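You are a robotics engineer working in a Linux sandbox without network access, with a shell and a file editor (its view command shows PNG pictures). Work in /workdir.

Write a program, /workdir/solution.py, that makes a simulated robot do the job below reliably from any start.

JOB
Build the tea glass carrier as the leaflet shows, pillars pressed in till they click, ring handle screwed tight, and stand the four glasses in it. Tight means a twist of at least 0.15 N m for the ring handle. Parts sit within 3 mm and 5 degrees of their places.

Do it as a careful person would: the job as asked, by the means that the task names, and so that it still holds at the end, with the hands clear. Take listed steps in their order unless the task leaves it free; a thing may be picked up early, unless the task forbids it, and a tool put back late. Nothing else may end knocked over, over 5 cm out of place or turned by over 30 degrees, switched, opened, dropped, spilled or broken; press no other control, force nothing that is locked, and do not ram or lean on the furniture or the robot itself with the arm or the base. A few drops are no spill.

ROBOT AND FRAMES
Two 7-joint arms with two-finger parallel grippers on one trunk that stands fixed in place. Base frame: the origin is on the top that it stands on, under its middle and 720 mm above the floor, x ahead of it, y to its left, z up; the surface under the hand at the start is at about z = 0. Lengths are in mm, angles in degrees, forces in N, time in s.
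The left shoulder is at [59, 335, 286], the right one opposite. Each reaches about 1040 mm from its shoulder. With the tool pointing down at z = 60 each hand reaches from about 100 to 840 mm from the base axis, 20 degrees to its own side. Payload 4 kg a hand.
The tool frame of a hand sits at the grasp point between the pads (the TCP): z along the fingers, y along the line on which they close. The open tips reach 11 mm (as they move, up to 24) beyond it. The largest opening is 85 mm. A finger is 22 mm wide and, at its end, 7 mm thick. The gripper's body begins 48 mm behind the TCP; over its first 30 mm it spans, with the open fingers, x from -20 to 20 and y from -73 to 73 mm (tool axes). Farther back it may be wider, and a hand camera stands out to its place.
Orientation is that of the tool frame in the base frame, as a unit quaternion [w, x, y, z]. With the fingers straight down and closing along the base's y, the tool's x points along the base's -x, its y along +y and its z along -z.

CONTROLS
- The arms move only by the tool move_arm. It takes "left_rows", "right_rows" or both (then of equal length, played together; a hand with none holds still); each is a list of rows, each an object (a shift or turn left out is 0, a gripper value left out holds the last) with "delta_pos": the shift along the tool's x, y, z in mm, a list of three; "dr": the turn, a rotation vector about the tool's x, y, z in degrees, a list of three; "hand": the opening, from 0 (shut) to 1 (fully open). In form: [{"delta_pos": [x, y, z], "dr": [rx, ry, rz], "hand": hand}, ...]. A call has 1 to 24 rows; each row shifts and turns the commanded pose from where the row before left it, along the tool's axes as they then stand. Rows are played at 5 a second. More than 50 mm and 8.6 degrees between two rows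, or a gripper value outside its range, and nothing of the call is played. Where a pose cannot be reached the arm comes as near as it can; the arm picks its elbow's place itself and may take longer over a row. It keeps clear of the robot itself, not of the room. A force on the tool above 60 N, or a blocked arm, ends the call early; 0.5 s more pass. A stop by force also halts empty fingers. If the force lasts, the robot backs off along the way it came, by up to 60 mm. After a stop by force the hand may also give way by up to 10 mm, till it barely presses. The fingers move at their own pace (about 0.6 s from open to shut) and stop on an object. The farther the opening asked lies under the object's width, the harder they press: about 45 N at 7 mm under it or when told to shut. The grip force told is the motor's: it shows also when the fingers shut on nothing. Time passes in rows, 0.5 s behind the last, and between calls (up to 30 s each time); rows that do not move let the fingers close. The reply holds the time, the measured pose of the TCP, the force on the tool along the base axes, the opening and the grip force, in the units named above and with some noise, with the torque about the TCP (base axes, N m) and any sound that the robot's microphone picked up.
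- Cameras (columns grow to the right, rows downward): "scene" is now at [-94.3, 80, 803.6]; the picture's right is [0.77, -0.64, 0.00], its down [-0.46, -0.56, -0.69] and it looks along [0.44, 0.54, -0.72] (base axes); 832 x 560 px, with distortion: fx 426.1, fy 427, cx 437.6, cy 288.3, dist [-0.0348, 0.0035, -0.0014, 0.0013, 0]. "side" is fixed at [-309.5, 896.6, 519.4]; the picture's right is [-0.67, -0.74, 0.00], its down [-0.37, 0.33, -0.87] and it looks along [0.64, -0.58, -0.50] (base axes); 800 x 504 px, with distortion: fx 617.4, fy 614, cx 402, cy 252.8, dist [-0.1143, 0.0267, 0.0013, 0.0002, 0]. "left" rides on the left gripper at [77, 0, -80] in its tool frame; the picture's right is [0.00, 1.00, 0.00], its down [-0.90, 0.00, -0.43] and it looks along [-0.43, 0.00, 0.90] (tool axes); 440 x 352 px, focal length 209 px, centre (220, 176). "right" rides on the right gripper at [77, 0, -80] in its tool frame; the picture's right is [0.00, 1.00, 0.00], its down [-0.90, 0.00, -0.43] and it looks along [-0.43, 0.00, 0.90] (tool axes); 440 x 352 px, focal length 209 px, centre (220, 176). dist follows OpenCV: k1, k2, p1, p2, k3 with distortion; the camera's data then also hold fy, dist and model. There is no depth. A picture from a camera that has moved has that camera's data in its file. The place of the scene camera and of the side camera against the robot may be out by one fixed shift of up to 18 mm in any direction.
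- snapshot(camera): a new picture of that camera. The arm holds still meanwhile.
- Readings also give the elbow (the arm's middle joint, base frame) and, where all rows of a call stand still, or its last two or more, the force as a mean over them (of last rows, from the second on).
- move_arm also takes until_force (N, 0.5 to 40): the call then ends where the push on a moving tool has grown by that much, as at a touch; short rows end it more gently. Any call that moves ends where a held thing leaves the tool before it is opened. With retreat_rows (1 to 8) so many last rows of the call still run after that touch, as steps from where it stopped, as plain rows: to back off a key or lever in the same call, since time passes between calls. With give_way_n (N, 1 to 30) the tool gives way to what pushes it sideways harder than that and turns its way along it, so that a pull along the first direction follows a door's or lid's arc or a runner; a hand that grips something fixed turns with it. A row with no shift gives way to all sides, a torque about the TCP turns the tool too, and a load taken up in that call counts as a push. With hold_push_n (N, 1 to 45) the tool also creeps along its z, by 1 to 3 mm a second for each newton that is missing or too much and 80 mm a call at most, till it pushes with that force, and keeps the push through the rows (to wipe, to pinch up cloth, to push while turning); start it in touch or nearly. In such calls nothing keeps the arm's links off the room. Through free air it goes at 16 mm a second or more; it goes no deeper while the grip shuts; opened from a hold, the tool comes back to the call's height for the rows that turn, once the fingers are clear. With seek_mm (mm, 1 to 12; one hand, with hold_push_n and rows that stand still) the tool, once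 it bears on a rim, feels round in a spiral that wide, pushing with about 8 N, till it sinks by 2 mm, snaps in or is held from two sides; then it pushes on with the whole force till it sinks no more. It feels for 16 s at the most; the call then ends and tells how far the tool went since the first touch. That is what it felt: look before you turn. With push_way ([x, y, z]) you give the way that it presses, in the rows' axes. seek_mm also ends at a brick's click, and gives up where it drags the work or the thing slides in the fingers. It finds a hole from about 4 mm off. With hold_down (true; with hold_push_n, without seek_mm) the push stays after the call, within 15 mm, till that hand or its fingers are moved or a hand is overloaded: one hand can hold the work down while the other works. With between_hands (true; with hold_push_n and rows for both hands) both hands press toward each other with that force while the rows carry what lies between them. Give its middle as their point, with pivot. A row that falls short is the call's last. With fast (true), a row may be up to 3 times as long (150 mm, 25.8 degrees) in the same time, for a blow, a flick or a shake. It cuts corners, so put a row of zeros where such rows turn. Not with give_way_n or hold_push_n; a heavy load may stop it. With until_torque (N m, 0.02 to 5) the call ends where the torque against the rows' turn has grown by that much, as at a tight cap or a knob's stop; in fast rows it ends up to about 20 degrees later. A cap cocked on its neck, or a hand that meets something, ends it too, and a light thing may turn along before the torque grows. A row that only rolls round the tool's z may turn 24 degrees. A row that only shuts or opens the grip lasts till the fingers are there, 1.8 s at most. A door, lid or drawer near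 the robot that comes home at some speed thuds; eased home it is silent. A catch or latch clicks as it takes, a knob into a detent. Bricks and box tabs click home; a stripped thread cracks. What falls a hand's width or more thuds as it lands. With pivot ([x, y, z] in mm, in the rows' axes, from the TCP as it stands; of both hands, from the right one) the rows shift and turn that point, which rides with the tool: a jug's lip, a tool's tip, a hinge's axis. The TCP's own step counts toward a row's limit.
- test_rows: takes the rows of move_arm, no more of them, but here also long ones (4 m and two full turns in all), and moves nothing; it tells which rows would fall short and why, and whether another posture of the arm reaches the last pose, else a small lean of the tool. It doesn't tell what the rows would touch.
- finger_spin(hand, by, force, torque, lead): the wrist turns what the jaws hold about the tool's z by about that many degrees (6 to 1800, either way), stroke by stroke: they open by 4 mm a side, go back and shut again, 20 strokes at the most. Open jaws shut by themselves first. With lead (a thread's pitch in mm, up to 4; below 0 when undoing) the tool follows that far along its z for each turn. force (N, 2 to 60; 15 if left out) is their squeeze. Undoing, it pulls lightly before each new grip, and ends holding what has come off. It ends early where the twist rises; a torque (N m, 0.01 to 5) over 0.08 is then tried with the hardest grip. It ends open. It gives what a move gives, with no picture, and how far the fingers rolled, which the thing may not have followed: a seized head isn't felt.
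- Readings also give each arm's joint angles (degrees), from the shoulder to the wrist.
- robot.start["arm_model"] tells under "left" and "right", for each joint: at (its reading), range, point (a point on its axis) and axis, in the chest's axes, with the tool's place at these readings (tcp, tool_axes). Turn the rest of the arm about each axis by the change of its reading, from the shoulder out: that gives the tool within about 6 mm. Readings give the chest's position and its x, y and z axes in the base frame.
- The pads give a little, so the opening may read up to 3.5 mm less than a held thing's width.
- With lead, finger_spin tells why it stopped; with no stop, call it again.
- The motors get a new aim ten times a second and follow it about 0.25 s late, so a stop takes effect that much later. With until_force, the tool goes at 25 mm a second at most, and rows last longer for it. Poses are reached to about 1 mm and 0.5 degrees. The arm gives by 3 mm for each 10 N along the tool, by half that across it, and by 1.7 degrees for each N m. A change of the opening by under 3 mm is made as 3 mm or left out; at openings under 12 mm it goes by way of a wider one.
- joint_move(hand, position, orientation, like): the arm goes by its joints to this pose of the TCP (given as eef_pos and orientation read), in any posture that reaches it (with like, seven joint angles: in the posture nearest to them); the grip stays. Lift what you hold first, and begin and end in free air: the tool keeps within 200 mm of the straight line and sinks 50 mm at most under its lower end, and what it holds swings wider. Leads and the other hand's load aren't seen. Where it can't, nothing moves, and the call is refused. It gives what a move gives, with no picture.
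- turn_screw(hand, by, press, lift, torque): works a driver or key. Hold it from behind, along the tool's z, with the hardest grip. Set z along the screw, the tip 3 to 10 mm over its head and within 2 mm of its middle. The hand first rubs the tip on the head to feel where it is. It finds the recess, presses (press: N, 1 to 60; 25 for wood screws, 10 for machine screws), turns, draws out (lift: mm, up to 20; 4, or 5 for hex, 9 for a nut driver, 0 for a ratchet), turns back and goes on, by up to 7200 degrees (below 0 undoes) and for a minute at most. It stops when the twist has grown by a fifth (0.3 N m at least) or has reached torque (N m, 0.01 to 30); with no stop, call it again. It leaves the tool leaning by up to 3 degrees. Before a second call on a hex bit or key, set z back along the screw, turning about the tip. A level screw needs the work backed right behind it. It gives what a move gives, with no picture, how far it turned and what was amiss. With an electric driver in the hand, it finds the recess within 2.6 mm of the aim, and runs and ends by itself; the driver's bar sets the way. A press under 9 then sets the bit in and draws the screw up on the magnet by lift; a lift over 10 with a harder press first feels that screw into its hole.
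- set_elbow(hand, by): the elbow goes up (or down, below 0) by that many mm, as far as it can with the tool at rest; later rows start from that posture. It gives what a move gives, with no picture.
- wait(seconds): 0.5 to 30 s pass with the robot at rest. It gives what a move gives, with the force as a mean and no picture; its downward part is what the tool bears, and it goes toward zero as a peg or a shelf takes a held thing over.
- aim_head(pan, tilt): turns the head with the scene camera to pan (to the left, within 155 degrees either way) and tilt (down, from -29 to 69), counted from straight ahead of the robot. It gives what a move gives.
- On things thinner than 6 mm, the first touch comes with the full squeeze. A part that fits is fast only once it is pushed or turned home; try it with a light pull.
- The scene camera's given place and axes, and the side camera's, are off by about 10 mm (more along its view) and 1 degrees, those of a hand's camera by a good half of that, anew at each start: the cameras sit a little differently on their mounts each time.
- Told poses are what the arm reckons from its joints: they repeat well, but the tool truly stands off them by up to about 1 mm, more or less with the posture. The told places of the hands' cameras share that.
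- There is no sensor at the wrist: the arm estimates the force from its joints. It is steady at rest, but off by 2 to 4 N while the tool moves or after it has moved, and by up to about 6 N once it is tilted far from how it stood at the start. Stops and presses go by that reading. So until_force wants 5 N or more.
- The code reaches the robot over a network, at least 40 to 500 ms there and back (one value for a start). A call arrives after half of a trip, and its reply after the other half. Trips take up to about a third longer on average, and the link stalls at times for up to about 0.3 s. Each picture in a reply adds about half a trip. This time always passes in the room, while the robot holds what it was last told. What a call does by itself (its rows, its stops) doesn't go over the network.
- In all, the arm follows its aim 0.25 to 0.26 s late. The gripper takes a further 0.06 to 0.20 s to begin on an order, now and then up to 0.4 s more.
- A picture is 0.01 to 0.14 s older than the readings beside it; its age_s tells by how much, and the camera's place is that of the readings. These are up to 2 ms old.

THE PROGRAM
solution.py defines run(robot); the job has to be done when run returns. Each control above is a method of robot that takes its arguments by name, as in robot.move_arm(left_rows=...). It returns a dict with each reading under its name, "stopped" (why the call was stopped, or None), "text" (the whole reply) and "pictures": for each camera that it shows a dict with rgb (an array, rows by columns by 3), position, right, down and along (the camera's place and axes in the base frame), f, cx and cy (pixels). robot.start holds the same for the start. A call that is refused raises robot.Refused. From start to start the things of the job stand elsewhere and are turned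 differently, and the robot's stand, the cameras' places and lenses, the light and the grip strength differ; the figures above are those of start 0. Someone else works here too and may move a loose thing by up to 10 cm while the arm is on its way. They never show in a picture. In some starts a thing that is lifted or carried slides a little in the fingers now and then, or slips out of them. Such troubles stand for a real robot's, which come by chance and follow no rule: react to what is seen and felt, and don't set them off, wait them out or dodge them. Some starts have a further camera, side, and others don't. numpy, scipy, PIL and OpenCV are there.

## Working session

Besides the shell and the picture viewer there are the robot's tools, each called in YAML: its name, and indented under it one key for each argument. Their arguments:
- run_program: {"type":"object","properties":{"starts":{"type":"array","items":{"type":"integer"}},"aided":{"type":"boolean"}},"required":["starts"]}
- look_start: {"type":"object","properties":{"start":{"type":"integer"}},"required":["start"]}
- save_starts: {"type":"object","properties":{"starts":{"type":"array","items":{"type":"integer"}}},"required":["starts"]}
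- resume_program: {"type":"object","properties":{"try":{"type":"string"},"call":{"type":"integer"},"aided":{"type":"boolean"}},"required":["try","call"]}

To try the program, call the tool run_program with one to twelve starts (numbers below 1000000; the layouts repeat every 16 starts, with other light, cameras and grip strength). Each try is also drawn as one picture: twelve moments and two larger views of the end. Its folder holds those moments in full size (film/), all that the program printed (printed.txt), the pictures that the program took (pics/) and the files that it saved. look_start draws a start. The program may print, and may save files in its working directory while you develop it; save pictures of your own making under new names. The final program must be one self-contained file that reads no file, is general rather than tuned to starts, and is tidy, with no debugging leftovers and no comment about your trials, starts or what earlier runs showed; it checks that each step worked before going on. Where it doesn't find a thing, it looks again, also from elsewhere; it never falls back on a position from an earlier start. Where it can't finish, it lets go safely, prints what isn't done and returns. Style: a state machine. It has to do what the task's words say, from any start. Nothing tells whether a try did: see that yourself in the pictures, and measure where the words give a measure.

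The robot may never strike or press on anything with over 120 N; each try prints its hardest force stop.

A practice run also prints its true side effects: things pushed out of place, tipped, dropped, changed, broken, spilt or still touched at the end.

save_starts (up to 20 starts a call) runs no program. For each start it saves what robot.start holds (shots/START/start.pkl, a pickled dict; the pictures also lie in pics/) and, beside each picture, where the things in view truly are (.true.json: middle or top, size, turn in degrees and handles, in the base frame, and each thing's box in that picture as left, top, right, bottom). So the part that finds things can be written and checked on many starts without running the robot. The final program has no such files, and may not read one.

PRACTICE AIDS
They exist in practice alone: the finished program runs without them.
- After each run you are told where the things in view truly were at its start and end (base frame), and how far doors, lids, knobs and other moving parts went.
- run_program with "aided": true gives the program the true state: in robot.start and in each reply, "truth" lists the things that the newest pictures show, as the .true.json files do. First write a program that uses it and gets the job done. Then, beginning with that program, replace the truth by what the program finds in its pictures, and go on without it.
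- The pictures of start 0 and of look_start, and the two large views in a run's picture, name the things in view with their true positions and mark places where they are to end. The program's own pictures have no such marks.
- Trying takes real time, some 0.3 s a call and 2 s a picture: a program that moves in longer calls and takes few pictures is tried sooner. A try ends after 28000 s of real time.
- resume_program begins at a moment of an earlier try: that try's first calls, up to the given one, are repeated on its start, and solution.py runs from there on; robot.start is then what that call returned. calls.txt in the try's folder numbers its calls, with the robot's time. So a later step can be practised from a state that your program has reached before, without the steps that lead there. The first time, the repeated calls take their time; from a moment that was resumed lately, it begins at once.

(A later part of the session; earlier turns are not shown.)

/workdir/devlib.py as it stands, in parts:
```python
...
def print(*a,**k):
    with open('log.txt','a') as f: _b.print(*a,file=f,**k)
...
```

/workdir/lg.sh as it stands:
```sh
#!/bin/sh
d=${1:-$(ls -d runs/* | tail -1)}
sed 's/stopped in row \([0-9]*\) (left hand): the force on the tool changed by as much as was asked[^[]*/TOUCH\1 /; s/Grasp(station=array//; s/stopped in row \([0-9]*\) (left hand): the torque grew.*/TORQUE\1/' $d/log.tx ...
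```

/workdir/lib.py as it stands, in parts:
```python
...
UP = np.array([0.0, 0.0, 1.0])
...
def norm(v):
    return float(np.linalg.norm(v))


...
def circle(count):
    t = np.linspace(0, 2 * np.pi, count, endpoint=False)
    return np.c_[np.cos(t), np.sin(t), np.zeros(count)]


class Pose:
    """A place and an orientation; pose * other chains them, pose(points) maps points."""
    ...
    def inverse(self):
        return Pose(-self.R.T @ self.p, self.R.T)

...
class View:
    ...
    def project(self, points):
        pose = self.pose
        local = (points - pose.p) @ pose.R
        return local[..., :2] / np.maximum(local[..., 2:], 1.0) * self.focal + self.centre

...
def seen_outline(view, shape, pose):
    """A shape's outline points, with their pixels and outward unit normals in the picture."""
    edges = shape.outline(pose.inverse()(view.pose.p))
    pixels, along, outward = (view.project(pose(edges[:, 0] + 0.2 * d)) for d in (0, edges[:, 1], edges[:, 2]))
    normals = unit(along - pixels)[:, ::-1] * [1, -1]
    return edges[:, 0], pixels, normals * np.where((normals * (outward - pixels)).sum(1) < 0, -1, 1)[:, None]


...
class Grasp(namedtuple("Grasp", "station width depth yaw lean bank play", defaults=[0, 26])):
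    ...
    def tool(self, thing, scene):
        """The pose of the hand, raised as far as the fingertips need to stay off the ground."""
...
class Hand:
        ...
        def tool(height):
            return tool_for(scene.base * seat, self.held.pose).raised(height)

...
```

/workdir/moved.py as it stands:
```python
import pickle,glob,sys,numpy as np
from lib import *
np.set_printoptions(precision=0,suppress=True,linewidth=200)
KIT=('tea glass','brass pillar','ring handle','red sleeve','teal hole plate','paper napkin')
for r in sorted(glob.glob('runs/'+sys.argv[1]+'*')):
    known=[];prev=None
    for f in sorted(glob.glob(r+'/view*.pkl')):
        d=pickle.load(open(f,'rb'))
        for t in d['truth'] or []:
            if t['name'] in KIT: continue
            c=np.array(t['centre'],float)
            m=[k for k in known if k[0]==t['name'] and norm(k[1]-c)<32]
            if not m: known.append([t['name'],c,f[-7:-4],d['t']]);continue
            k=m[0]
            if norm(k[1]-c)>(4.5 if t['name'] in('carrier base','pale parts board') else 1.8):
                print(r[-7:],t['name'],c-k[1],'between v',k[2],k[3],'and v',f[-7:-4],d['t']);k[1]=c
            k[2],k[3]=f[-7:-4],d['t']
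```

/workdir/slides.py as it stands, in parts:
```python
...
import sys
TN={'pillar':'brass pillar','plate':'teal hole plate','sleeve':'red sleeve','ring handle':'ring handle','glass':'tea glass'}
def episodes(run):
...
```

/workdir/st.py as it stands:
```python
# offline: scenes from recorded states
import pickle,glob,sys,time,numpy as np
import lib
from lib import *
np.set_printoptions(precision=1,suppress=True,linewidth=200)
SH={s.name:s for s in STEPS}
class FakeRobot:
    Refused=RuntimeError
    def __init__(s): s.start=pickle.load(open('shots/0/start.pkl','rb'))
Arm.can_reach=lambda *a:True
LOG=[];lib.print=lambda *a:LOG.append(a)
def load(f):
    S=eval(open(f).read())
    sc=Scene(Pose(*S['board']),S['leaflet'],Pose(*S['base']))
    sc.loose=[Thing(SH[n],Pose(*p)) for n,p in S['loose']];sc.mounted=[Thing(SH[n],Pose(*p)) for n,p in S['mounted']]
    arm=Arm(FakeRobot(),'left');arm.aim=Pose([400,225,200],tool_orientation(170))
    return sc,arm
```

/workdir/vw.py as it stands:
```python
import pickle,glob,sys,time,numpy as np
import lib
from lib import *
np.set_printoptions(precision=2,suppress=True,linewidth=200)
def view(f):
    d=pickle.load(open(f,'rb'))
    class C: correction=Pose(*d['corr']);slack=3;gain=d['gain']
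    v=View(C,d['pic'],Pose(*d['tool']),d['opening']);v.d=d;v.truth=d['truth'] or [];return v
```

View /workdir/runs/025_start92/film.png

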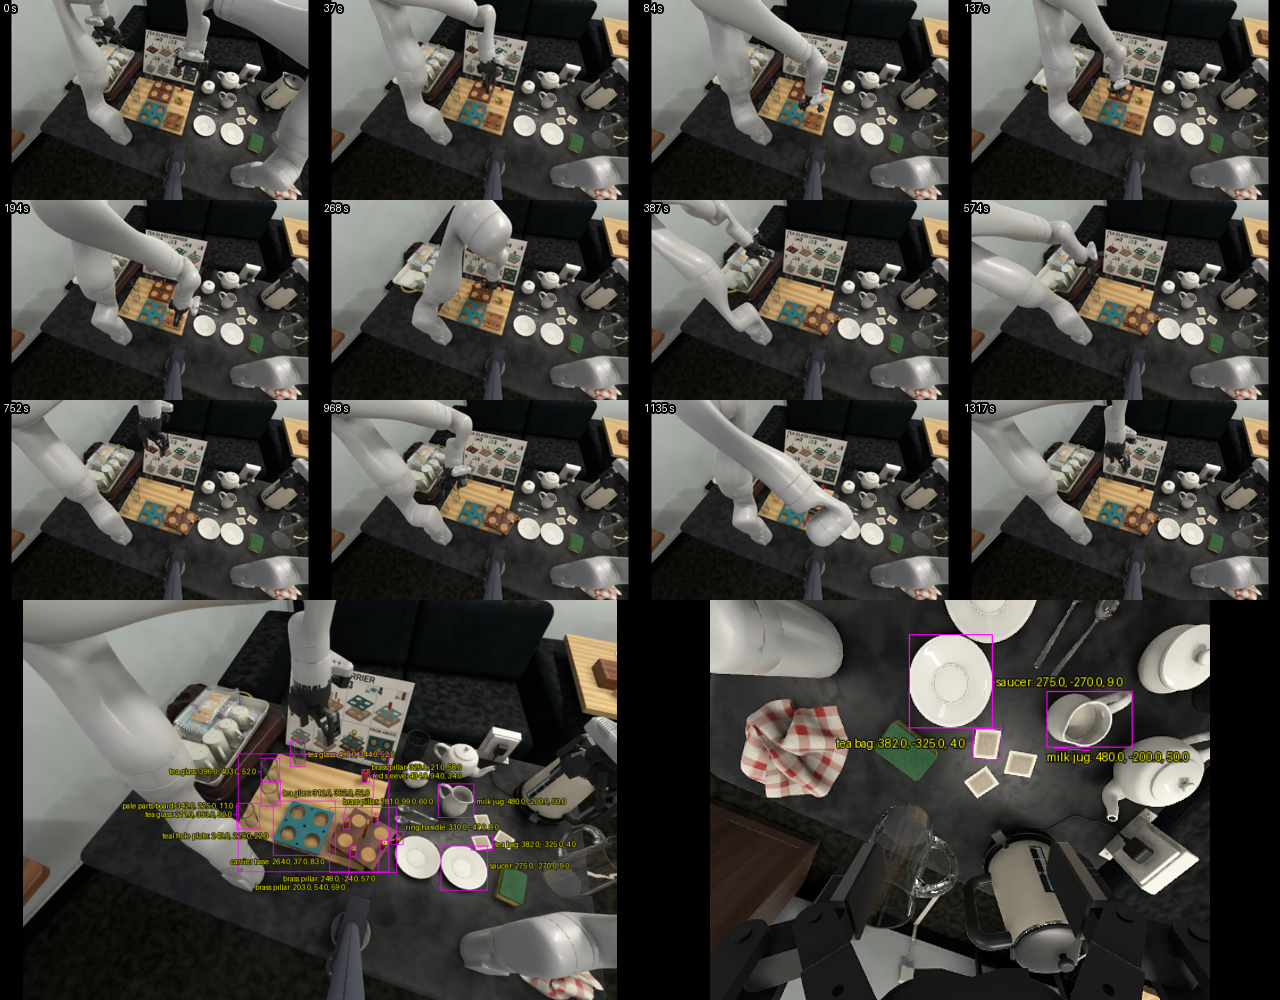

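```bash
cd /workdir && grep -a -E "^ +pillar" runs/025*/log.txt | cut -c10- | awk '{k=$1; if(c[k]++<4) print}' ; for s in 88 94 93; do echo "### $s"; ./lg.sh runs/025_start$s | grep -B9 -A3 "left the tool" | cut -c1-150; done
```

```text
start107/log.txt:   pillar [221.59  57.04  40.5 ] 0 0.59
start107/log.txt:   pillar [221.8    1.69  40.5 ] 0 0.76
start107/log.txt:   pillar [167.     2.04  40.5 ] 0 0.76
start107/log.txt:   pillar [167.18  56.75  40.5 ] 0 0.68
start88/log.txt:   pillar [271.52 106.32  40.51] 0 0.61
start88/log.txt:   pillar [272.    51.07  40.51] 0 0.58
start88/log.txt:   pillar [216.47 106.45  40.5 ] 0 0.55
start88/log.txt:   pillar [216.79  51.43  40.51] 0 0.73
start89/log.txt:   pillar [272.41 107.52  40.5 ] 0 0.63
start89/log.txt:   pillar [272.13  52.42  40.5 ] 0 0.59
start89/log.txt:   pillar [217.24 107.56  40.5 ] 0 0.57
start89/log.txt:   pillar [216.72  51.72  40.5 ] 0 0.73
start90/log.txt:   pillar [271.9  108.06  40.5 ] 0 0.58
start90/log.txt:   pillar [271.95  52.17  40.5 ] 0 0.74
start90/log.txt:   pillar [216.89 107.25  40.5 ] 0 0.74
start90/log.txt:   pillar [217.04  52.54  40.5 ] 0 0.69
start92/log.txt:   pillar [271.61 106.55  40.51] 0 0.63
start92/log.txt:   pillar [272.07  51.31  40.5 ] 0 0.58
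start92/log.txt:   pillar [216.59 106.2   40.5 ] 0 0.53
start92/log.txt:   pillar [220.15  53.16  49.5 ] 0 0.5
start93/log.txt:   pillar [221.34  55.7   40.51] 0 0.59
start93/log.txt:   pillar [166.57   2.2   40.5 ] 0 0.76
start93/log.txt:   pillar [221.51   1.99  40.51] 0 0.75
start93/log.txt:   pillar [166.3   56.89  40.5 ] 0 0.72
start94/log.txt:   pillar [270.54 107.71  40.5 ] 0 0.59
start94/log.txt:   pillar [213.6  106.78  40.5 ] 0 0.52
start94/log.txt:   pillar [269.04  51.53  40.51] 0 0.51
start94/log.txt:   pillar [215.7   52.14  40.51] 0 0.7
start95/log.txt:   pillar [272.39 106.73  40.51] 0 0.63
start95/log.txt:   pillar [217.36 106.69  40.5 ] 0 0.62
start95/log.txt:   pillar [272.84  51.63  40.5 ] 0 0.58
start95/log.txt:   pillar [220.88  53.45  49.5 ] 0 0.51
### 88
MOUNT cost 0.8557685575805865
plan MOUNT ([ 0.,  0., 12.]), width=14, depth=10.5, yaw=0, lean=0, bank=0, play=26)
refit pillar [217.23 106.59  40.5 ] d [ 0.2  -0.17  0.  ] tilt 0.0 sup 0.98 n 54 score 0.75
      v39 true-est [-0.2  0.4  0.5] tilt 0/0.0
refit pillar [217.42 106.56  40.5 ] d [ 0.18 -0.02  0.  ] tilt 0.0 sup 0.94 n 106 score 0.67
      v40 true-est [-0.4  0.4  0.5] tilt 0/0.0
gripped 14.1 33.1 [-0.2  0.9  0.7] [-0.82 -0.16  0.1 ]
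== mount 267.5
goal (array([429.31, 160.57,  48.54]), 45)
Setback: the move was stopped (stopped in row 3 (left hand): the held thing left the tool; the commanded pose is now the measured one).
== recover 269.1
== survey 275.0
board [342.47 224.8    9.  ] 0.07875876332799711 0.8666666666666667
### 94
STAND cost 4.483378021826829
plan STAND ([0. , 0. , 6.5]), width=45, depth=8, yaw=180, lean=-25, bank=0, play=26)
refit ring handle [524.34  58.29  14.46] d [-0.03  0.24 -0.21] tilt 89.6 sup 0.68 n 292 score 0.68
      v59 true-est [ 1.7  0.7 -1.5] tilt 91/89.6
refit ring handle [524.34  58.42  14.28] d [-0.    0.13 -0.18] tilt 89.8 sup 0.67 n 360 score 0.63
      v60 true-est [ 1.7  0.6 -1.3] tilt 91/89.8
gripped 43.2 21.7 [ 0.4 -1.9 -0.4] [ 0.3  -0.24 -0.24]
== put_down 456.3
goal (array([391.79,  57.97,  38.98]), 40)
Setback: the move was stopped (stopped in row 3 (left hand): the held thing left the tool; the commanded pose is now the measured one).
== recover 458.1
== survey 464.3
board [341.74 225.22   8.99] -0.5959130013976273 0.9491525423728814
### 93
MOUNT cost 1.1595507867701214
plan MOUNT ([ 0.,  0., 32.]), width=54, depth=12, yaw=150, lean=-10, bank=0, play=26)
refit glass [335.73 301.81  51.5 ] d [-0.    0.08 -0.  ] tilt 0.0 sup 0.94 n 119 score 0.69
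      v127 true-est [0.3 0.2 0.5] tilt 0/0.0
refit glass [335.75 301.92  51.5 ] d [ 0.02  0.12 -0.  ] tilt 0.0 sup 0.92 n 187 score 0.67
      v128 true-est [0.2 0.1 0.5] tilt 0/0.0
gripped 52.9 33.6 [-1.1  1.2  0.1] [-0.96 -0.17  0.03]
== mount 918.9
goal (array([418.67, 216.88,  71.66]), 78)
Setback: the move was stopped (stopped in row 5 (left hand): the held thing left the tool; the commanded pose is now the measured one).
== recover 920.7
== survey 926.0
board [292.89 173.92   9.  ] 0.20695815734531897 0.9824561403508771
--
MOUNT cost 1.106617168013369
plan MOUNT ([ 0.,  0., 32.]), width=54, depth=12, yaw=60, lean=10, bank=0, play=26)
refit glass [374.04 275.18  51.5 ] d [-0.03  0.06 -0.  ] tilt 0.0 sup 0.89 n 109 score 0.68
      v171 true-est [-0.  -1.2  0.5] tilt 1/0.0
refit glass [373.98 275.19  51.5 ] d [-0.06  0.01 -0.  ] tilt 0.0 sup 0.89 n 166 score 0.66
      v172 true-est [ 0.  -1.2  0.5] tilt 1/0.0
gripped 52.5 24.9 [1.1 1.2 1.6] [0.26 0.3  0.01]
== mount 1153.0
goal (array([419.15, 216.7 ,  71.69]), -12)
Setback: the move was stopped (stopped in row 5 (left hand): the held thing left the tool; the commanded pose is now the measured one).
== recover 1154.6
== survey 1159.9
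board [292.72 174.02   9.  ] 0.2620705038745862 1.0
```

```bash
cd /workdir && for s in 89 90 95; do echo "### $s"; ./lg.sh runs/025_start$s | awk '/DROPPED glass/{f=1} f' | grep -E "glass|Setback|^==|cost|rim" | grep -v "^held" | head -48| cut -c1-130; done; python3 moved.py 025
```

```text
### 89
DROPPED glass [291.5 356.3 301. ]
Setback: dropped on purpose.
== recover 674.7
== survey 679.7
seated? glass 5 [-0.32 -0.59 -1.66] tilt 1.0 score 0.28
rim 0.15
seated? glass 5 [-0.11  0.47 -1.7 ] tilt 2.5 score 0.21
rim 0.06
seated? glass 5 [ 0.75  0.67 -1.88] tilt 1.3 score 0.14
rim 0.07
seated? glass 5 [-0.15  0.13 -2.95] tilt 1.3 score 0.23
rim 0.09
   glass [384.83 379.84  51.5 ] 0 0.71
   glass [508.79 389.79  51.5 ] 0 0.54
   glass [188.1  367.68  51.5 ] 0 0.64
MOUNT cost 1.1926953463767138
== fetch 884.4
refit glass [380.86 375.17  51.5 ] d [-3.97 -4.66  0.  ] tilt 0.0 sup 0.16 n 57 score 0.03
Setback: the glass is not where it was.
== recover 917.8
== survey 922.5
seated? glass 5 [-1.46  0.23 -1.77] tilt 2.1 score 0.28
rim 0.15
seated? glass 5 [ 0.09 -0.2  -2.03] tilt 4.1 score 0.20
rim 0.07
seated? glass 5 [ 0.36  0.79 -2.08] tilt 0.8 score 0.14
rim 0.09
seated? glass 5 [-0.65  0.65 -2.42] tilt 1.1 score 0.19
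rim 0.10
   glass [323.65 386.25  51.5 ] 0 0.67
   glass [509.82 389.7   51.5 ] 0 0.58
   glass [188.71 366.84  51.5 ] 0 0.51
   glass [231.64 331.22  32.04] 84 0.42
MOUNT cost 1.5566780082482858
== fetch 1101.0
refit glass [509.85 390.12  51.5 ] d [ 0.03  0.42 -0.  ] tilt 0.0 sup 0.80 n 61 score 0.59
MOUNT cost 1.109225977533519
refit glass [509.58 389.89  51.5 ] d [-0.27 -0.23 -0.  ] tilt 0.0 sup 0.82 n 125 score 0.63
refit glass [509.41 389.49  51.5 ] d [-0.16 -0.4  -0.  ] tilt 0.0 sup 0.82 n 193 score 0.63
== mount 1149.2
== check 1166.6
seated? glass 3 [-0.22  0.04 -0.25] tilt 0.3 score 0.56
rim 0.83
MOUNT cost 1.1220769606112906
== fetch 1176.0
refit glass [323.37 386.66  51.5 ] d [-0.28  0.42 -0.  ] tilt 0.0 sup 0.92 n 49 score 0.74
MOUNT cost 1.0597668858692098
refit glass [323.21 386.6   51.5 ] d [-0.16 -0.07 -0.  ] tilt 0.0 sup 0.95 n 104 score 0.75
### 90
DROPPED glass [300.  381.9 286.3]
Setback: dropped on purpose.
== recover 810.7
== survey 816.4
seated? glass 5 [-0.99 -0.57 -2.46] tilt 1.4 score 0.26
rim 0.14
seated? glass 5 [ 0.2   0.15 -1.77] tilt 2.1 score 0.19
rim 0.10
seated? glass 5 [ 0.16  1.06 -2.36] tilt 1.8 score 0.15
rim 0.09
seated? glass 5 [ 0.23  0.42 -2.  ] tilt 0.5 score 0.21
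rim 0.13
   glass [404.87 368.17  51.5 ] 0 0.68
   glass [482.13 350.71  51.51] 0 0.61
   glass [124.24 427.14  23.06] 84 0.52
   glass [234.66 377.83  32.21] 84 0.51
MOUNT cost 1.3705093313358736
== fetch 941.5
refit glass [404.69 367.49  51.5 ] d [-0.18 -0.68 -0.  ] tilt 0.0 sup 0.93 n 58 score 0.70
MOUNT cost 1.2896543589748939
refit glass [404.05 367.52  51.5 ] d [-0.64  0.03  0.  ] tilt 0.0 sup 0.89 n 122 score 0.67
refit glass [403.89 367.54  51.5 ] d [-0.16  0.02  0.  ] tilt 0.0 sup 0.90 n 190 score 0.67
== mount 996.9
== check 1016.9
seated? glass 2 [ 0.66  0.07 -0.7 ] tilt 0.4 score 0.57
rim 0.76
MOUNT cost 1.1074994070112467
== fetch 1024.5
refit glass [481.25 350.63  51.51] d [-0.88 -0.08 -0.  ] tilt 0.0 sup 0.89 n 57 score 0.66
MOUNT cost 1.074524720393851
refit glass [481.05 350.95  51.51] d [-0.2   0.32 -0.  ] tilt 0.0 sup 0.88 n 120 score 0.65
refit glass [480.98 351.13  51.5 ] d [-0.07  0.18 -0.  ] tilt 0.0 sup 0.88 n 189 score 0.64
== mount 1046.1
== check 1066.3
seated? glass 1 [ 0.61  0.11 -0.98] tilt 1.2 score 0.65
rim 0.85
STAND cost 100.0
LAY cost 5.76964947684818
== fetch 1069.3
refit glass [124.46 426.88  23.52] d [ 0.22 -0.26  0.46] tilt 83.6 sup 0.80 n 252 score 0.59
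STAND cost 100.0
LAY cost 5.690479256978749
refit glass [124.27 426.92  23.18] d [-0.19  0.04 -1.43] tilt 84.4 sup 0.82 n 334 score 0.64
refit glass [124.23 426.85  22.87] d [-0.04 -0.06 -1.16] tilt 84.7 sup 0.81 n 403 score 0.61
== put_down 1137.2
== fetch 1153.5
refit glass [378.71 392.21  28.44] d [-0.43  2.14 -4.19] tilt 83.8 sup 0.35 n 254 score 0.18
Setback: the glass is not where it was.
### 95
DROPPED glass [301.  377.9 286.1]
Setback: dropped on purpose.
== recover 1034.4
== survey 1039.5
seated? glass 4 [ 0.43  0.62 -0.54] tilt 1.1 score 0.53
rim 0.93
seated? glass 5 [-0.72 -0.17 -0.91] tilt 1.0 score 0.26
rim 0.18
seated? glass 5 [-0.2   0.82 -2.27] tilt 2.0 score 0.15
rim 0.08
seated? glass 5 [-0.11  0.28 -1.85] tilt 1.0 score 0.22
rim 0.11
   glass [509.27 339.86  51.5 ] 0 0.52
   glass [129.65 405.65  23.12] 84 0.51
   glass [351.65 466.48  23.43] 80 0.43
MOUNT cost 1.1754043790876534
== fetch 1167.1
refit glass [509.38 339.88  51.49] d [ 0.11  0.02 -0.  ] tilt 0.0 sup 0.81 n 58 score 0.58
MOUNT cost 1.1004241426481391
refit glass [509.64 340.17  51.49] d [ 0.25  0.29 -0.  ] tilt 0.0 sup 0.79 n 113 score 0.57
refit glass [509.79 340.02  51.49] d [ 0.15 -0.15 -0.01] tilt 0.0 sup 0.78 n 171 score 0.60
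== mount 1216.6
== check 1234.7
seated? glass 2 [-0.81 -0.57  0.27] tilt 1.2 score 0.62
rim 0.84
STAND cost 100.0
LAY cost 7.02699450775997
== fetch 1240.0
refit glass [129.59 405.86  22.86] d [-0.06  0.2  -0.27] tilt 84.0 sup 0.74 n 254 score 0.50
STAND cost 100.0
LAY cost 7.031848479730158
refit glass [129.46 406.12  22.73] d [-0.13  0.26 -1.6 ] tilt 83.9 sup 0.77 n 338 score 0.59
refit glass [129.29 406.    22.36] d [-0.18 -0.11 -2.01] tilt 83.9 sup 0.76 n 417 score 0.52
== put_down 1289.2
== fetch 1307.2
refit glass [465.99  60.01  32.17] d [ 2.02  0.31 -0.44] tilt 84.9 sup 0.75 n 252 score 0.52
STAND cost 0.9109955328489889
refit glass [466.32  60.14  32.57] d [ 0.32  0.13 -0.15] tilt 84.9 sup 0.75 n 337 score 0.42
refit glass [466.56  60.2   32.58] d [ 0.25  0.05 -0.14] tilt 85.2 sup 0.75 n 421 score 0.48
== put_down 1334.2
== fetch 1347.9
refit glass [369.33  48.32  51.49] d [ 1.04  0.13 -0.  ] tilt 0.0 sup 1.00 n 58 score 0.77
MOUNT cost 0.9619476928593618
refit glass [369.51  48.61  51.5 ] d [ 0.18  0.29 -0.  ] tilt 0.0 sup 0.98 n 122 score 0.72
refit glass [369.55  48.62  51.5 ] d [ 0.04  0.01 -0.  ] tilt 0.0 sup 0.96 n 190 score 0.72
== mount 1362.7
== check 1380.6
seated? glass 1 [-0.48 -0.09 -0.86] tilt 0.6 score 0.62
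start92 saucer [ -7. -21.   0.] between v 037 195.8 and v 047 275.8
start92 carrier base [-2. -1. 16.] between v 048 276.9 and v 049 281.9
start92 carrier base [  2.  -3. -16.] between v 049 281.9 and v 050 283.5
start92 saucer [-2. -6.  0.] between v 049 281.9 and v 050 283.5
start92 carrier base [-15.   7.  -1.] between v 051 284.7 and v 053 305.5
start92 saucer [-2. -2.  0.] between v 051 284.7 and v 053 305.5
```

```bash
cd /workdir && ./lg.sh runs/025_start93 | awk '/Setback/&&!f{f=1} {a[NR]=$0} f==1{for(i=NR-26;i<NR;i++)print a[i];f=2} f==2' | head -84
```

```text
MOUNT cost 0.7465179031305778
plan MOUNT ([ 0.,  0., 12.]), width=14, depth=10.5, yaw=45, lean=0, bank=0, play=26)
refit pillar [166.8    1.92  40.5 ] d [-0.32 -0.35 -0.  ] tilt 0.0 sup 0.95 n 56 score 0.76
      v27 true-est [0.2 0.1 0.5] tilt 0/0.0
refit pillar [166.64   1.96  40.5 ] d [-0.16  0.03 -0.  ] tilt 0.0 sup 0.93 n 97 score 0.66
      v28 true-est [0.4 0.  0.5] tilt 0/0.0
gripped 14.1 42.7 [-0.9 -1.7  1.7] [ 0.16 -0.16  0.1 ]
== mount 147.5
goal (array([378.62, 238.85,  48.57]), 75)
held pillar [ 0.  -0.  26.1] [ 0.01  0.02  0.   -0.01  0.   -0.  ] 0.06 [ 4.43 -0.08  4.03  0.03  2.95 -0.  ] 0.47 n 38 14.1
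      v29 true-est [ -1.9   3.6 -11.3] tilt 0/3.1 moved 7.2
base [379.54 174.78  29.06] 0.32 sup 1.00 n 142
held pillar [ 4.44 -0.08 30.13] [-0.   -0.   -0.    0.    0.01 -0.  ] 0.32 [ 0.3  -0.09  4.18  0.02 -5.33 -0.  ] 0.69 n 32 14.1
      v30 true-est [-2.9  4.1 -7.3] tilt 2/5.1 moved 5.3
base [379.59 174.74  29.05] 0.31 sup 0.96 n 262
held pillar [ 4.74 -0.16 34.31] [-0.08 -0.02 -0.02 -0.01 -0.01 -0.  ] 0.42 [-1.41  0.02  0.   -0.01 -2.16 -0.  ] 0.69 n 29 14.1
      v31 true-est [-3.1  3.9 -6.6] tilt 1/0.1 moved 0.1
base [379.57 174.68  29.03] 0.31 sup 0.96 n 386
lower [ 2.11 -0.53 14.58] [ 0.6 -1.1  1.9] TOUCH3 []
eased [ 2.41 -1.03 11.68]
lower [ 2.51 -0.93 11.68] [-1.4 -0.2  1.8] TOUCH2 []
eased [ 2.61 -0.93 11.68]
lower [-0.06  0.72 11.38] [-1.   0.2  2.3] TOUCH2 []
eased [ 0.14  0.52 11.28]
lower [ 0.37 -0.29 11.48] [-0.5  0.2  1.5] TOUCH2 []
eased [ 0.47 -0.29 11.48]
Setback: the pillar does not go in.
== recover 180.1
held pillar [ 4.66 -0.18 34.3 ] [-0.   -0.01 -0.    0.   -0.    0.  ] 0.00 [-3.72  0.04 -1.89  0.01 -3.77  0.  ] 0.86 n 28 13.7
      v32 true-est [-1.2  2.3 -4.4] tilt 4/3.7 moved 5.9
base [379.52 174.79  29.02] 0.30 sup 0.98 n 142
goal (array([379.18, 238.79,  48.54]), 60)
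== mount 183.2
goal (array([379.18, 238.79,  48.54]), 60)
held pillar [ 1.02 -0.12 32.42] [-0.19  0.01 -0.05  0.   -0.01  0.  ] 0.70 [-0.6   0.03  0.1   0.    0.38  0.  ] 0.70 n 27 13.7
      v33 true-est [-0.6  2.1 -4.3] tilt 1/0.2 moved 0.2
base [379.42 174.97  29.02] 0.29 sup 0.99 n 152
held pillar [ 0.83 -0.11 32.37] [ 0.03 -0.01 -0.    0.01  0.11  0.  ] 0.75 [-0.02  0.02  0.25  0.    1.18  0.  ] 0.82 n 28 13.7
      v34 true-est [-0.9  1.9 -4.7] tilt 1/0.3 moved 0.3
base [379.51 174.98  29.01] 0.27 sup 0.98 n 275
lower [-0.22  0.27 13.23] [-1.  -1.2  2. ] TOUCH2 []
eased [-0.12  0.27 13.23]
lower [ 0.42 -0.12  5.43] [0.9 0.3 1.8] TOUCH4 []
eased [0.52 0.08 5.23]
lower [-0.36  0.36 13.13] [-1.5 -0.1  3.1] TOUCH2 []
eased [-0.26  0.36 13.13]
Setback: the pillar does not go in.
== recover 209.6
held pillar [ 1.05 -0.14 32.41] [-0.23  0.03 -0.06 -0.01 -0.01 -0.  ] 0.75 [-0.38  0.08 -0.22 -0.01 -0.21 -0.  ] 0.82 n 28 13.7
      v35 true-est [-0.6  2.4 -4.5] tilt 0/0.4 moved 0.3
base [379.15 174.85  29.  ] 0.50 sup 1.00 n 148
goal (array([378.58, 238.83,  48.54]), 61)
== mount 212.7
goal (array([378.58, 238.83,  48.54]), 61)
held pillar [ 0.79 -0.09 32.36] [-0.23 -0.01 -0.06 -0.   -0.03 -0.  ] 0.79 [-0.67 -0.03  0.14  0.01  0.03  0.  ] 0.71 n 28 13.7
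      v36 true-est [-0.6  1.6 -4.7] tilt 0/0.2 moved 0.0
base [379.08 174.93  29.  ] 0.48 sup 0.99 n 152
held pillar [ 0.79 -0.13 32.36] [-0.21  0.01 -0.06  0.01 -0.01  0.  ] 0.68 [-0.39  0.05 -0.24  0.01 -0.4   0.  ] 0.70 n 27 13.7
      v37 true-est [-0.7  1.9 -4.5] tilt 1/0.2 moved 0.0
base [379.17 174.59  28.99] 0.49 sup 0.98 n 274
lower [ 0.02 -0.85  5.27] [0.6 0.5 2.6] TOUCH4 []
eased [ 0.32 -0.85  5.07]
lower [-0.25  0.96  4.27] [-0.1  2.5 -1.1] TOUCH4 [": snap\nstopped in row 4 (left hand): the force on the tool changed by as much as was asked; the commanded p
== check 233.4
base [379.21 174.74  28.99] 0.52 sup 0.98 n 393
seated? pillar 3 [-0.15 -0.13  0.65] tilt 0.4 score 0.71
MOUNT cost 0.6146014990260509
== fetch 243.6
refit pillar [221.03   2.21  40.51] d [-0.49  0.23 -0.  ] tilt 0.0 sup 1.00 n 21 score 0.76
      v41 true-est [ 1.  -0.2  0.5] tilt 0/0.0
MOUNT cost 0.41710009088356576
plan MOUNT ([ 0.,  0., 12.]), width=14, depth=10.5, yaw=45, lean=0, bank=0, play=26)
refit pillar [221.51   2.06  40.51] d [ 0.49 -0.15  0.  ] tilt 0.0 sup 0.85 n 54 score 0.75
      v42 true-est [ 0.5 -0.1  0.5] tilt 0/0.0
refit pillar [221.52   2.    40.51] d [ 0.01 -0.07  0.  ] tilt 0.0 sup 0.86 n 95 score 0.75
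      v43 true-est [0.5 0.  0.5] tilt 0/0.0
gripped 14.1 43.0 [-0.7 -1.8  0.5] [-0.22  0.    0.09]
== mount 265.2
goal (array([315.2 , 174.15,  48.47]), 1)
held pillar [-0.08 -0.   26.09] [-0.01 -0.01  0.01 -0.01 -0.04  0.  ] 0.47 [ 0.13  0.02  0.99 -0.   -1.57 -0.  ] 0.59 n 32 14.1
      v44 true-est [-0.3  0.9  0.4] tilt 0/0.5 moved 0.0
base [378.67 174.74  29.  ] 0.53 sup 1.00 n 80
held pillar [-0.08 -0.01 26.1 ] [ 0.31  0.01  0.11 -0.   -0.08  0.  ] 0.67 [ 0.38  0.05  0.34 -0.01  0.03  0.  ] 0.61 n 36 14.1
      v45 true-est [0.3 0.3 0.1] tilt 0/0.5 moved 0.3
```

```bash
cd /workdir && cat slides.py; cat > o23.py <<'EOF'
from vw import *
from st import SH
TN={'pillar':'brass pillar','plate':'teal hole plate','sleeve':'red sleeve','ring handle':'ring handle','glass':'tea glass'}
ims=[]
for a in sys.argv[2:]:
    r,n=a.split(':');v=view(f'runs/{r}/view{int(n):03d}.pkl');name,p,R=v.d['held'];sh=SH[name];est=v.tool*Pose(p,R)
    T=min([t for t in v.truth if t['name']==TN[name]],key=lambda t:norm(t['centre']-est.p))
    c=v.project(est.p);K=5;x0,y0=int(c[0]-35),int(c[1]-45)
    im=cv2.resize(np.asarray(v.d['pic']['rgb'])[y0:y0+100,x0:x0+70],None,fx=K,fy=K,interpolation=cv2.INTER_CUBIC).copy()
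    for pose,col in((est,(255,0,0)),(Pose(T['centre'],est.R),(0,255,0))):
        _,px,_=seen_outline(v,sh,pose)
        for q in px: cv2.circle(im,(int((q[0]+.5-x0)*K),int((q[1]+.5-y0)*K)),1,col,-1)
    cv2.putText(im,a[-9:],(3,14),0,0.5,(255,255,0));ims.append(im);print(a,T['centre']-est.p,T.get('tilt'),v.tool.inverse()(T['centre']))
cv2.imwrite(sys.argv[1],np.hstack(ims)[...,::-1])
EOF
python3 o23.py p1.png 025_start93:29 025_start93:31 025_start93:34 025_start93:37 025_start93:44
```

```text
from off import *
import sys
TN={'pillar':'brass pillar','plate':'teal hole plate','sleeve':'red sleeve','ring handle':'ring handle','glass':'tea glass'}
def episodes(run):
    ds=[pickle.load(open(f,'rb')) for f in sorted(glob.glob(f'runs/{run}/view*.pkl'))];E=[];prev=False
    for i,d in enumerate(ds):
        h=d.get('held')
        if h and not prev: E.append((h,[]))
        if h: E[-1][1].append(i)
        prev=bool(h)
    return ds,E
if __name__=='__main__':
  for run in [r[5:] for a in sys.argv[1:] for r in sorted(glob.glob(f'runs/{a}*'))]:
    ds,E=episodes(run);o=[]
    for (n,p,R),idx in E:
        for i in idx:
            tool=Pose(*ds[i]['tool']);P=tool*Pose(p,R);T=[t for t in ds[i]['truth'] or [] if t['name']==TN[n]]
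            if not T: continue
            t=min(T,key=lambda t:norm(t['centre']-P.p));d=t['centre']-P.p
            if norm(d)>2.8 or abs(t['tilt']-P.tilt)>2.5: o.append('%s v%d d(tool) %s dz %.1f tilt %d/%.0f'%(n[:5],i,np.round(d@tool.R,1),d[2],t['tilt'],P.tilt))
    print(run,len(E));[print('   ',x) for x in o]
025_start93:29 [  0.4  -0.2 -15.3] 0 [ 0.3 -0.2 41.4]
025_start93:31 [-3.1  4.  -6.6] 1 [-0.6  0.5 40.7]
025_start93:34 [-0.8  1.6 -4.7] 1 [-1.5  0.2 36.9]
025_start93:37 [-0.7  1.9 -4.5] 1 [-1.6  0.  36.6]
025_start93:44 [-0.3  0.9  0.4] 0 [-0.5  0.8 25.7]
```

View /workdir/p1.png

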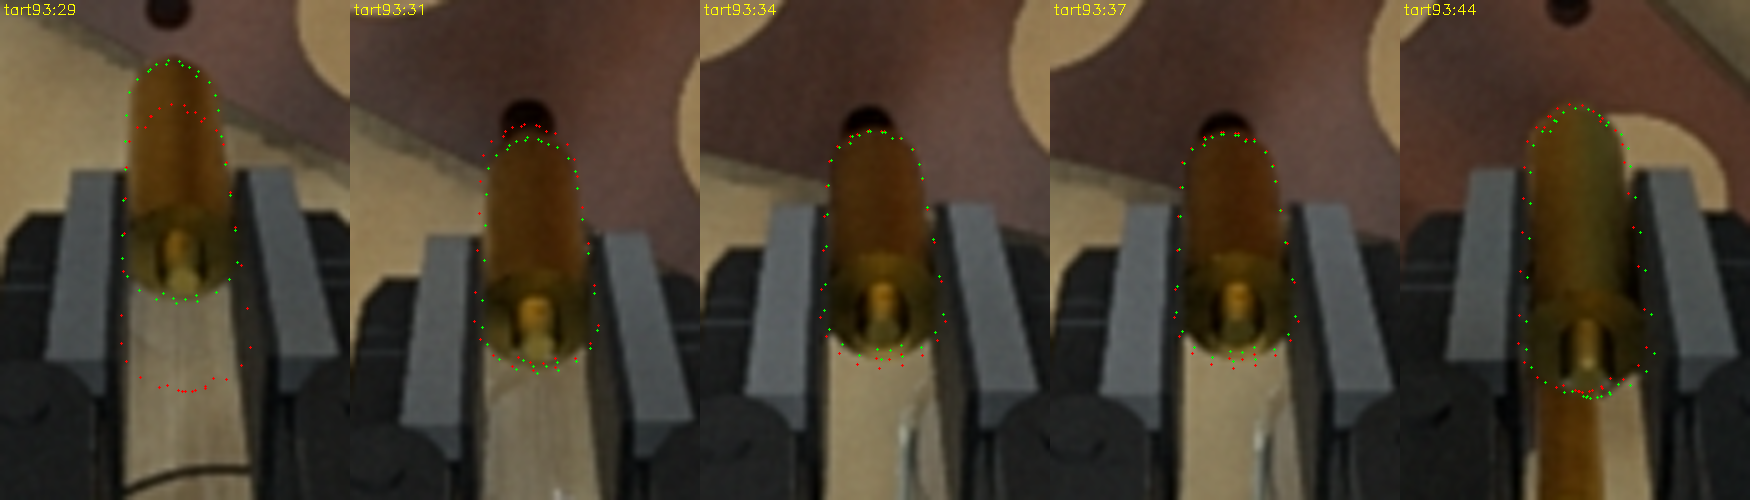

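```bash
cd /workdir && cat > o24.py <<'EOF'
from vw import *
TN={'pillar':'brass pillar','plate':'teal hole plate','sleeve':'red sleeve','ring handle':'ring handle','glass':'tea glass'}
tot=0
for run in sorted(glob.glob('runs/01[2-9]*')+glob.glob('runs/02*')):
    prev=None;o=[]
    for f in sorted(glob.glob(run+'/view*.pkl')):
        d=pickle.load(open(f,'rb'));h=d.get('held')
        if not h: prev=None;continue
        n,p,R=h;tool=Pose(*d['tool']);P=tool*Pose(p,R)
        T=[t for t in d['truth'] or [] if t['name']==TN[n]]
        if not T: continue
        t=min(T,key=lambda t:norm(t['centre']-P.p));c=tool.inverse()(t['centre'])
        if prev is None: ref=p+(3*np.array(R)[:,2]*-1 if n=='plate' else 0);tot+=1
        else: ref=prev
        dd=c-ref
        if 3.2<norm(dd)<40 and prev is None: o.append('%s %s %s first=%d d(tool) %s gravity(tool) %s tilt %s/%.0f w %.1f'%(run[5:],f[-7:-4],n[:5],prev is None,np.round(dd,1),np.round(-UP@tool.R,2),t.get('tilt'),P.tilt,d['opening']))
        prev=c
    for x in o: print(x)
print(tot)
EOF
python3 o24.py
```

```text
017_start52 059 ring  first=1 d(tool) [ 0.  -0.5  5.7] gravity(tool) [-0. -0.  1.] tilt 2/0 w 26.1
018_start64 150 ring  first=1 d(tool) [ 0.8 -0.3  5.1] gravity(tool) [ 0. -0.  1.] tilt 1/0 w 26.0
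018_start64 194 glass first=1 d(tool) [ 3.9 -2.2  2.9] gravity(tool) [ 0.17 -0.    0.98] tilt 4/0 w 51.7
018_start72 032 pilla first=1 d(tool) [ 2.  -0.4 -3.4] gravity(tool) [-0.  0.  1.] tilt 0/0 w 14.0
018_start72 101 glass first=1 d(tool) [ 3.2 -2.2  1.5] gravity(tool) [ 0.17 -0.    0.99] tilt 4/0 w 51.6
018_start74 062 ring  first=1 d(tool) [-1.7 -0.6  3.5] gravity(tool) [ 0. -0.  1.] tilt 0/0 w 26.0
018_start79 121 glass first=1 d(tool) [-2.  -0.4 -3.4] gravity(tool) [0.48 0.   0.88] tilt 99/85 w 49.0
018_start79 128 glass first=1 d(tool) [ 3.7 -0.4  3.1] gravity(tool) [0.86 0.   0.51] tilt 9/0 w 51.5
022_start74 011 glass first=1 d(tool) [ 4.5  0.5 -1.3] gravity(tool) [0.8  0.   0.61] tilt 3/0 w 50.5
023_start83 163 pilla first=1 d(tool) [ 3.  -0.  -1.8] gravity(tool) [ 0.01 -0.01  1.  ] tilt 17/0 w 13.6
023_start83 169 pilla first=1 d(tool) [ 6.4  0.  -1.8] gravity(tool) [ 0.01 -0.    1.  ] tilt 20/0 w 14.0
023_start83 206 pilla first=1 d(tool) [ 0.4 -0.9 -6.2] gravity(tool) [-0.01 -0.    1.  ] tilt 25/1 w 14.0
023_start84 102 pilla first=1 d(tool) [ 4.3  0.3 -8.8] gravity(tool) [0. 0. 1.] tilt 1/0 w 14.0
024_start80 145 sleev first=1 d(tool) [-5.5 -0.8  3.8] gravity(tool) [-0.71  0.    0.71] tilt 107/90 w 21.6
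024_start85 241 pilla first=1 d(tool) [2.5 0.6 5.4] gravity(tool) [ 0.17 -0.    0.99] tilt 104/90 w 13.7
025_start89 196 glass first=1 d(tool) [4.3 0.3 2.4] gravity(tool) [0.26 0.   0.97] tilt 90/85 w 49.1
025_start92 038 pilla first=1 d(tool) [-3.1  0.   8.5] gravity(tool) [0.01 0.   1.  ] tilt 1/0 w 14.1
025_start93 029 pilla first=1 d(tool) [ 0.3 -0.2 15.3] gravity(tool) [-0.  0.  1.] tilt 0/0 w 14.1
025_start93 107 ring  first=1 d(tool) [ 0.  -0.2  4.9] gravity(tool) [ 0. -0.  1.] tilt 0/0 w 25.9
025_start94 135 glass first=1 d(tool) [ 2.9 -2.   1.3] gravity(tool) [ 0.17 -0.    0.98] tilt 4/0 w 51.7
025_start94 169 glass first=1 d(tool) [-3.   0.9  1.9] gravity(tool) [0. 0. 1.] tilt 83/85 w 47.6
025_start95 038 pilla first=1 d(tool) [-3.2 -0.2  8.7] gravity(tool) [ 0.01 -0.    1.  ] tilt 1/0 w 14.0
671
```

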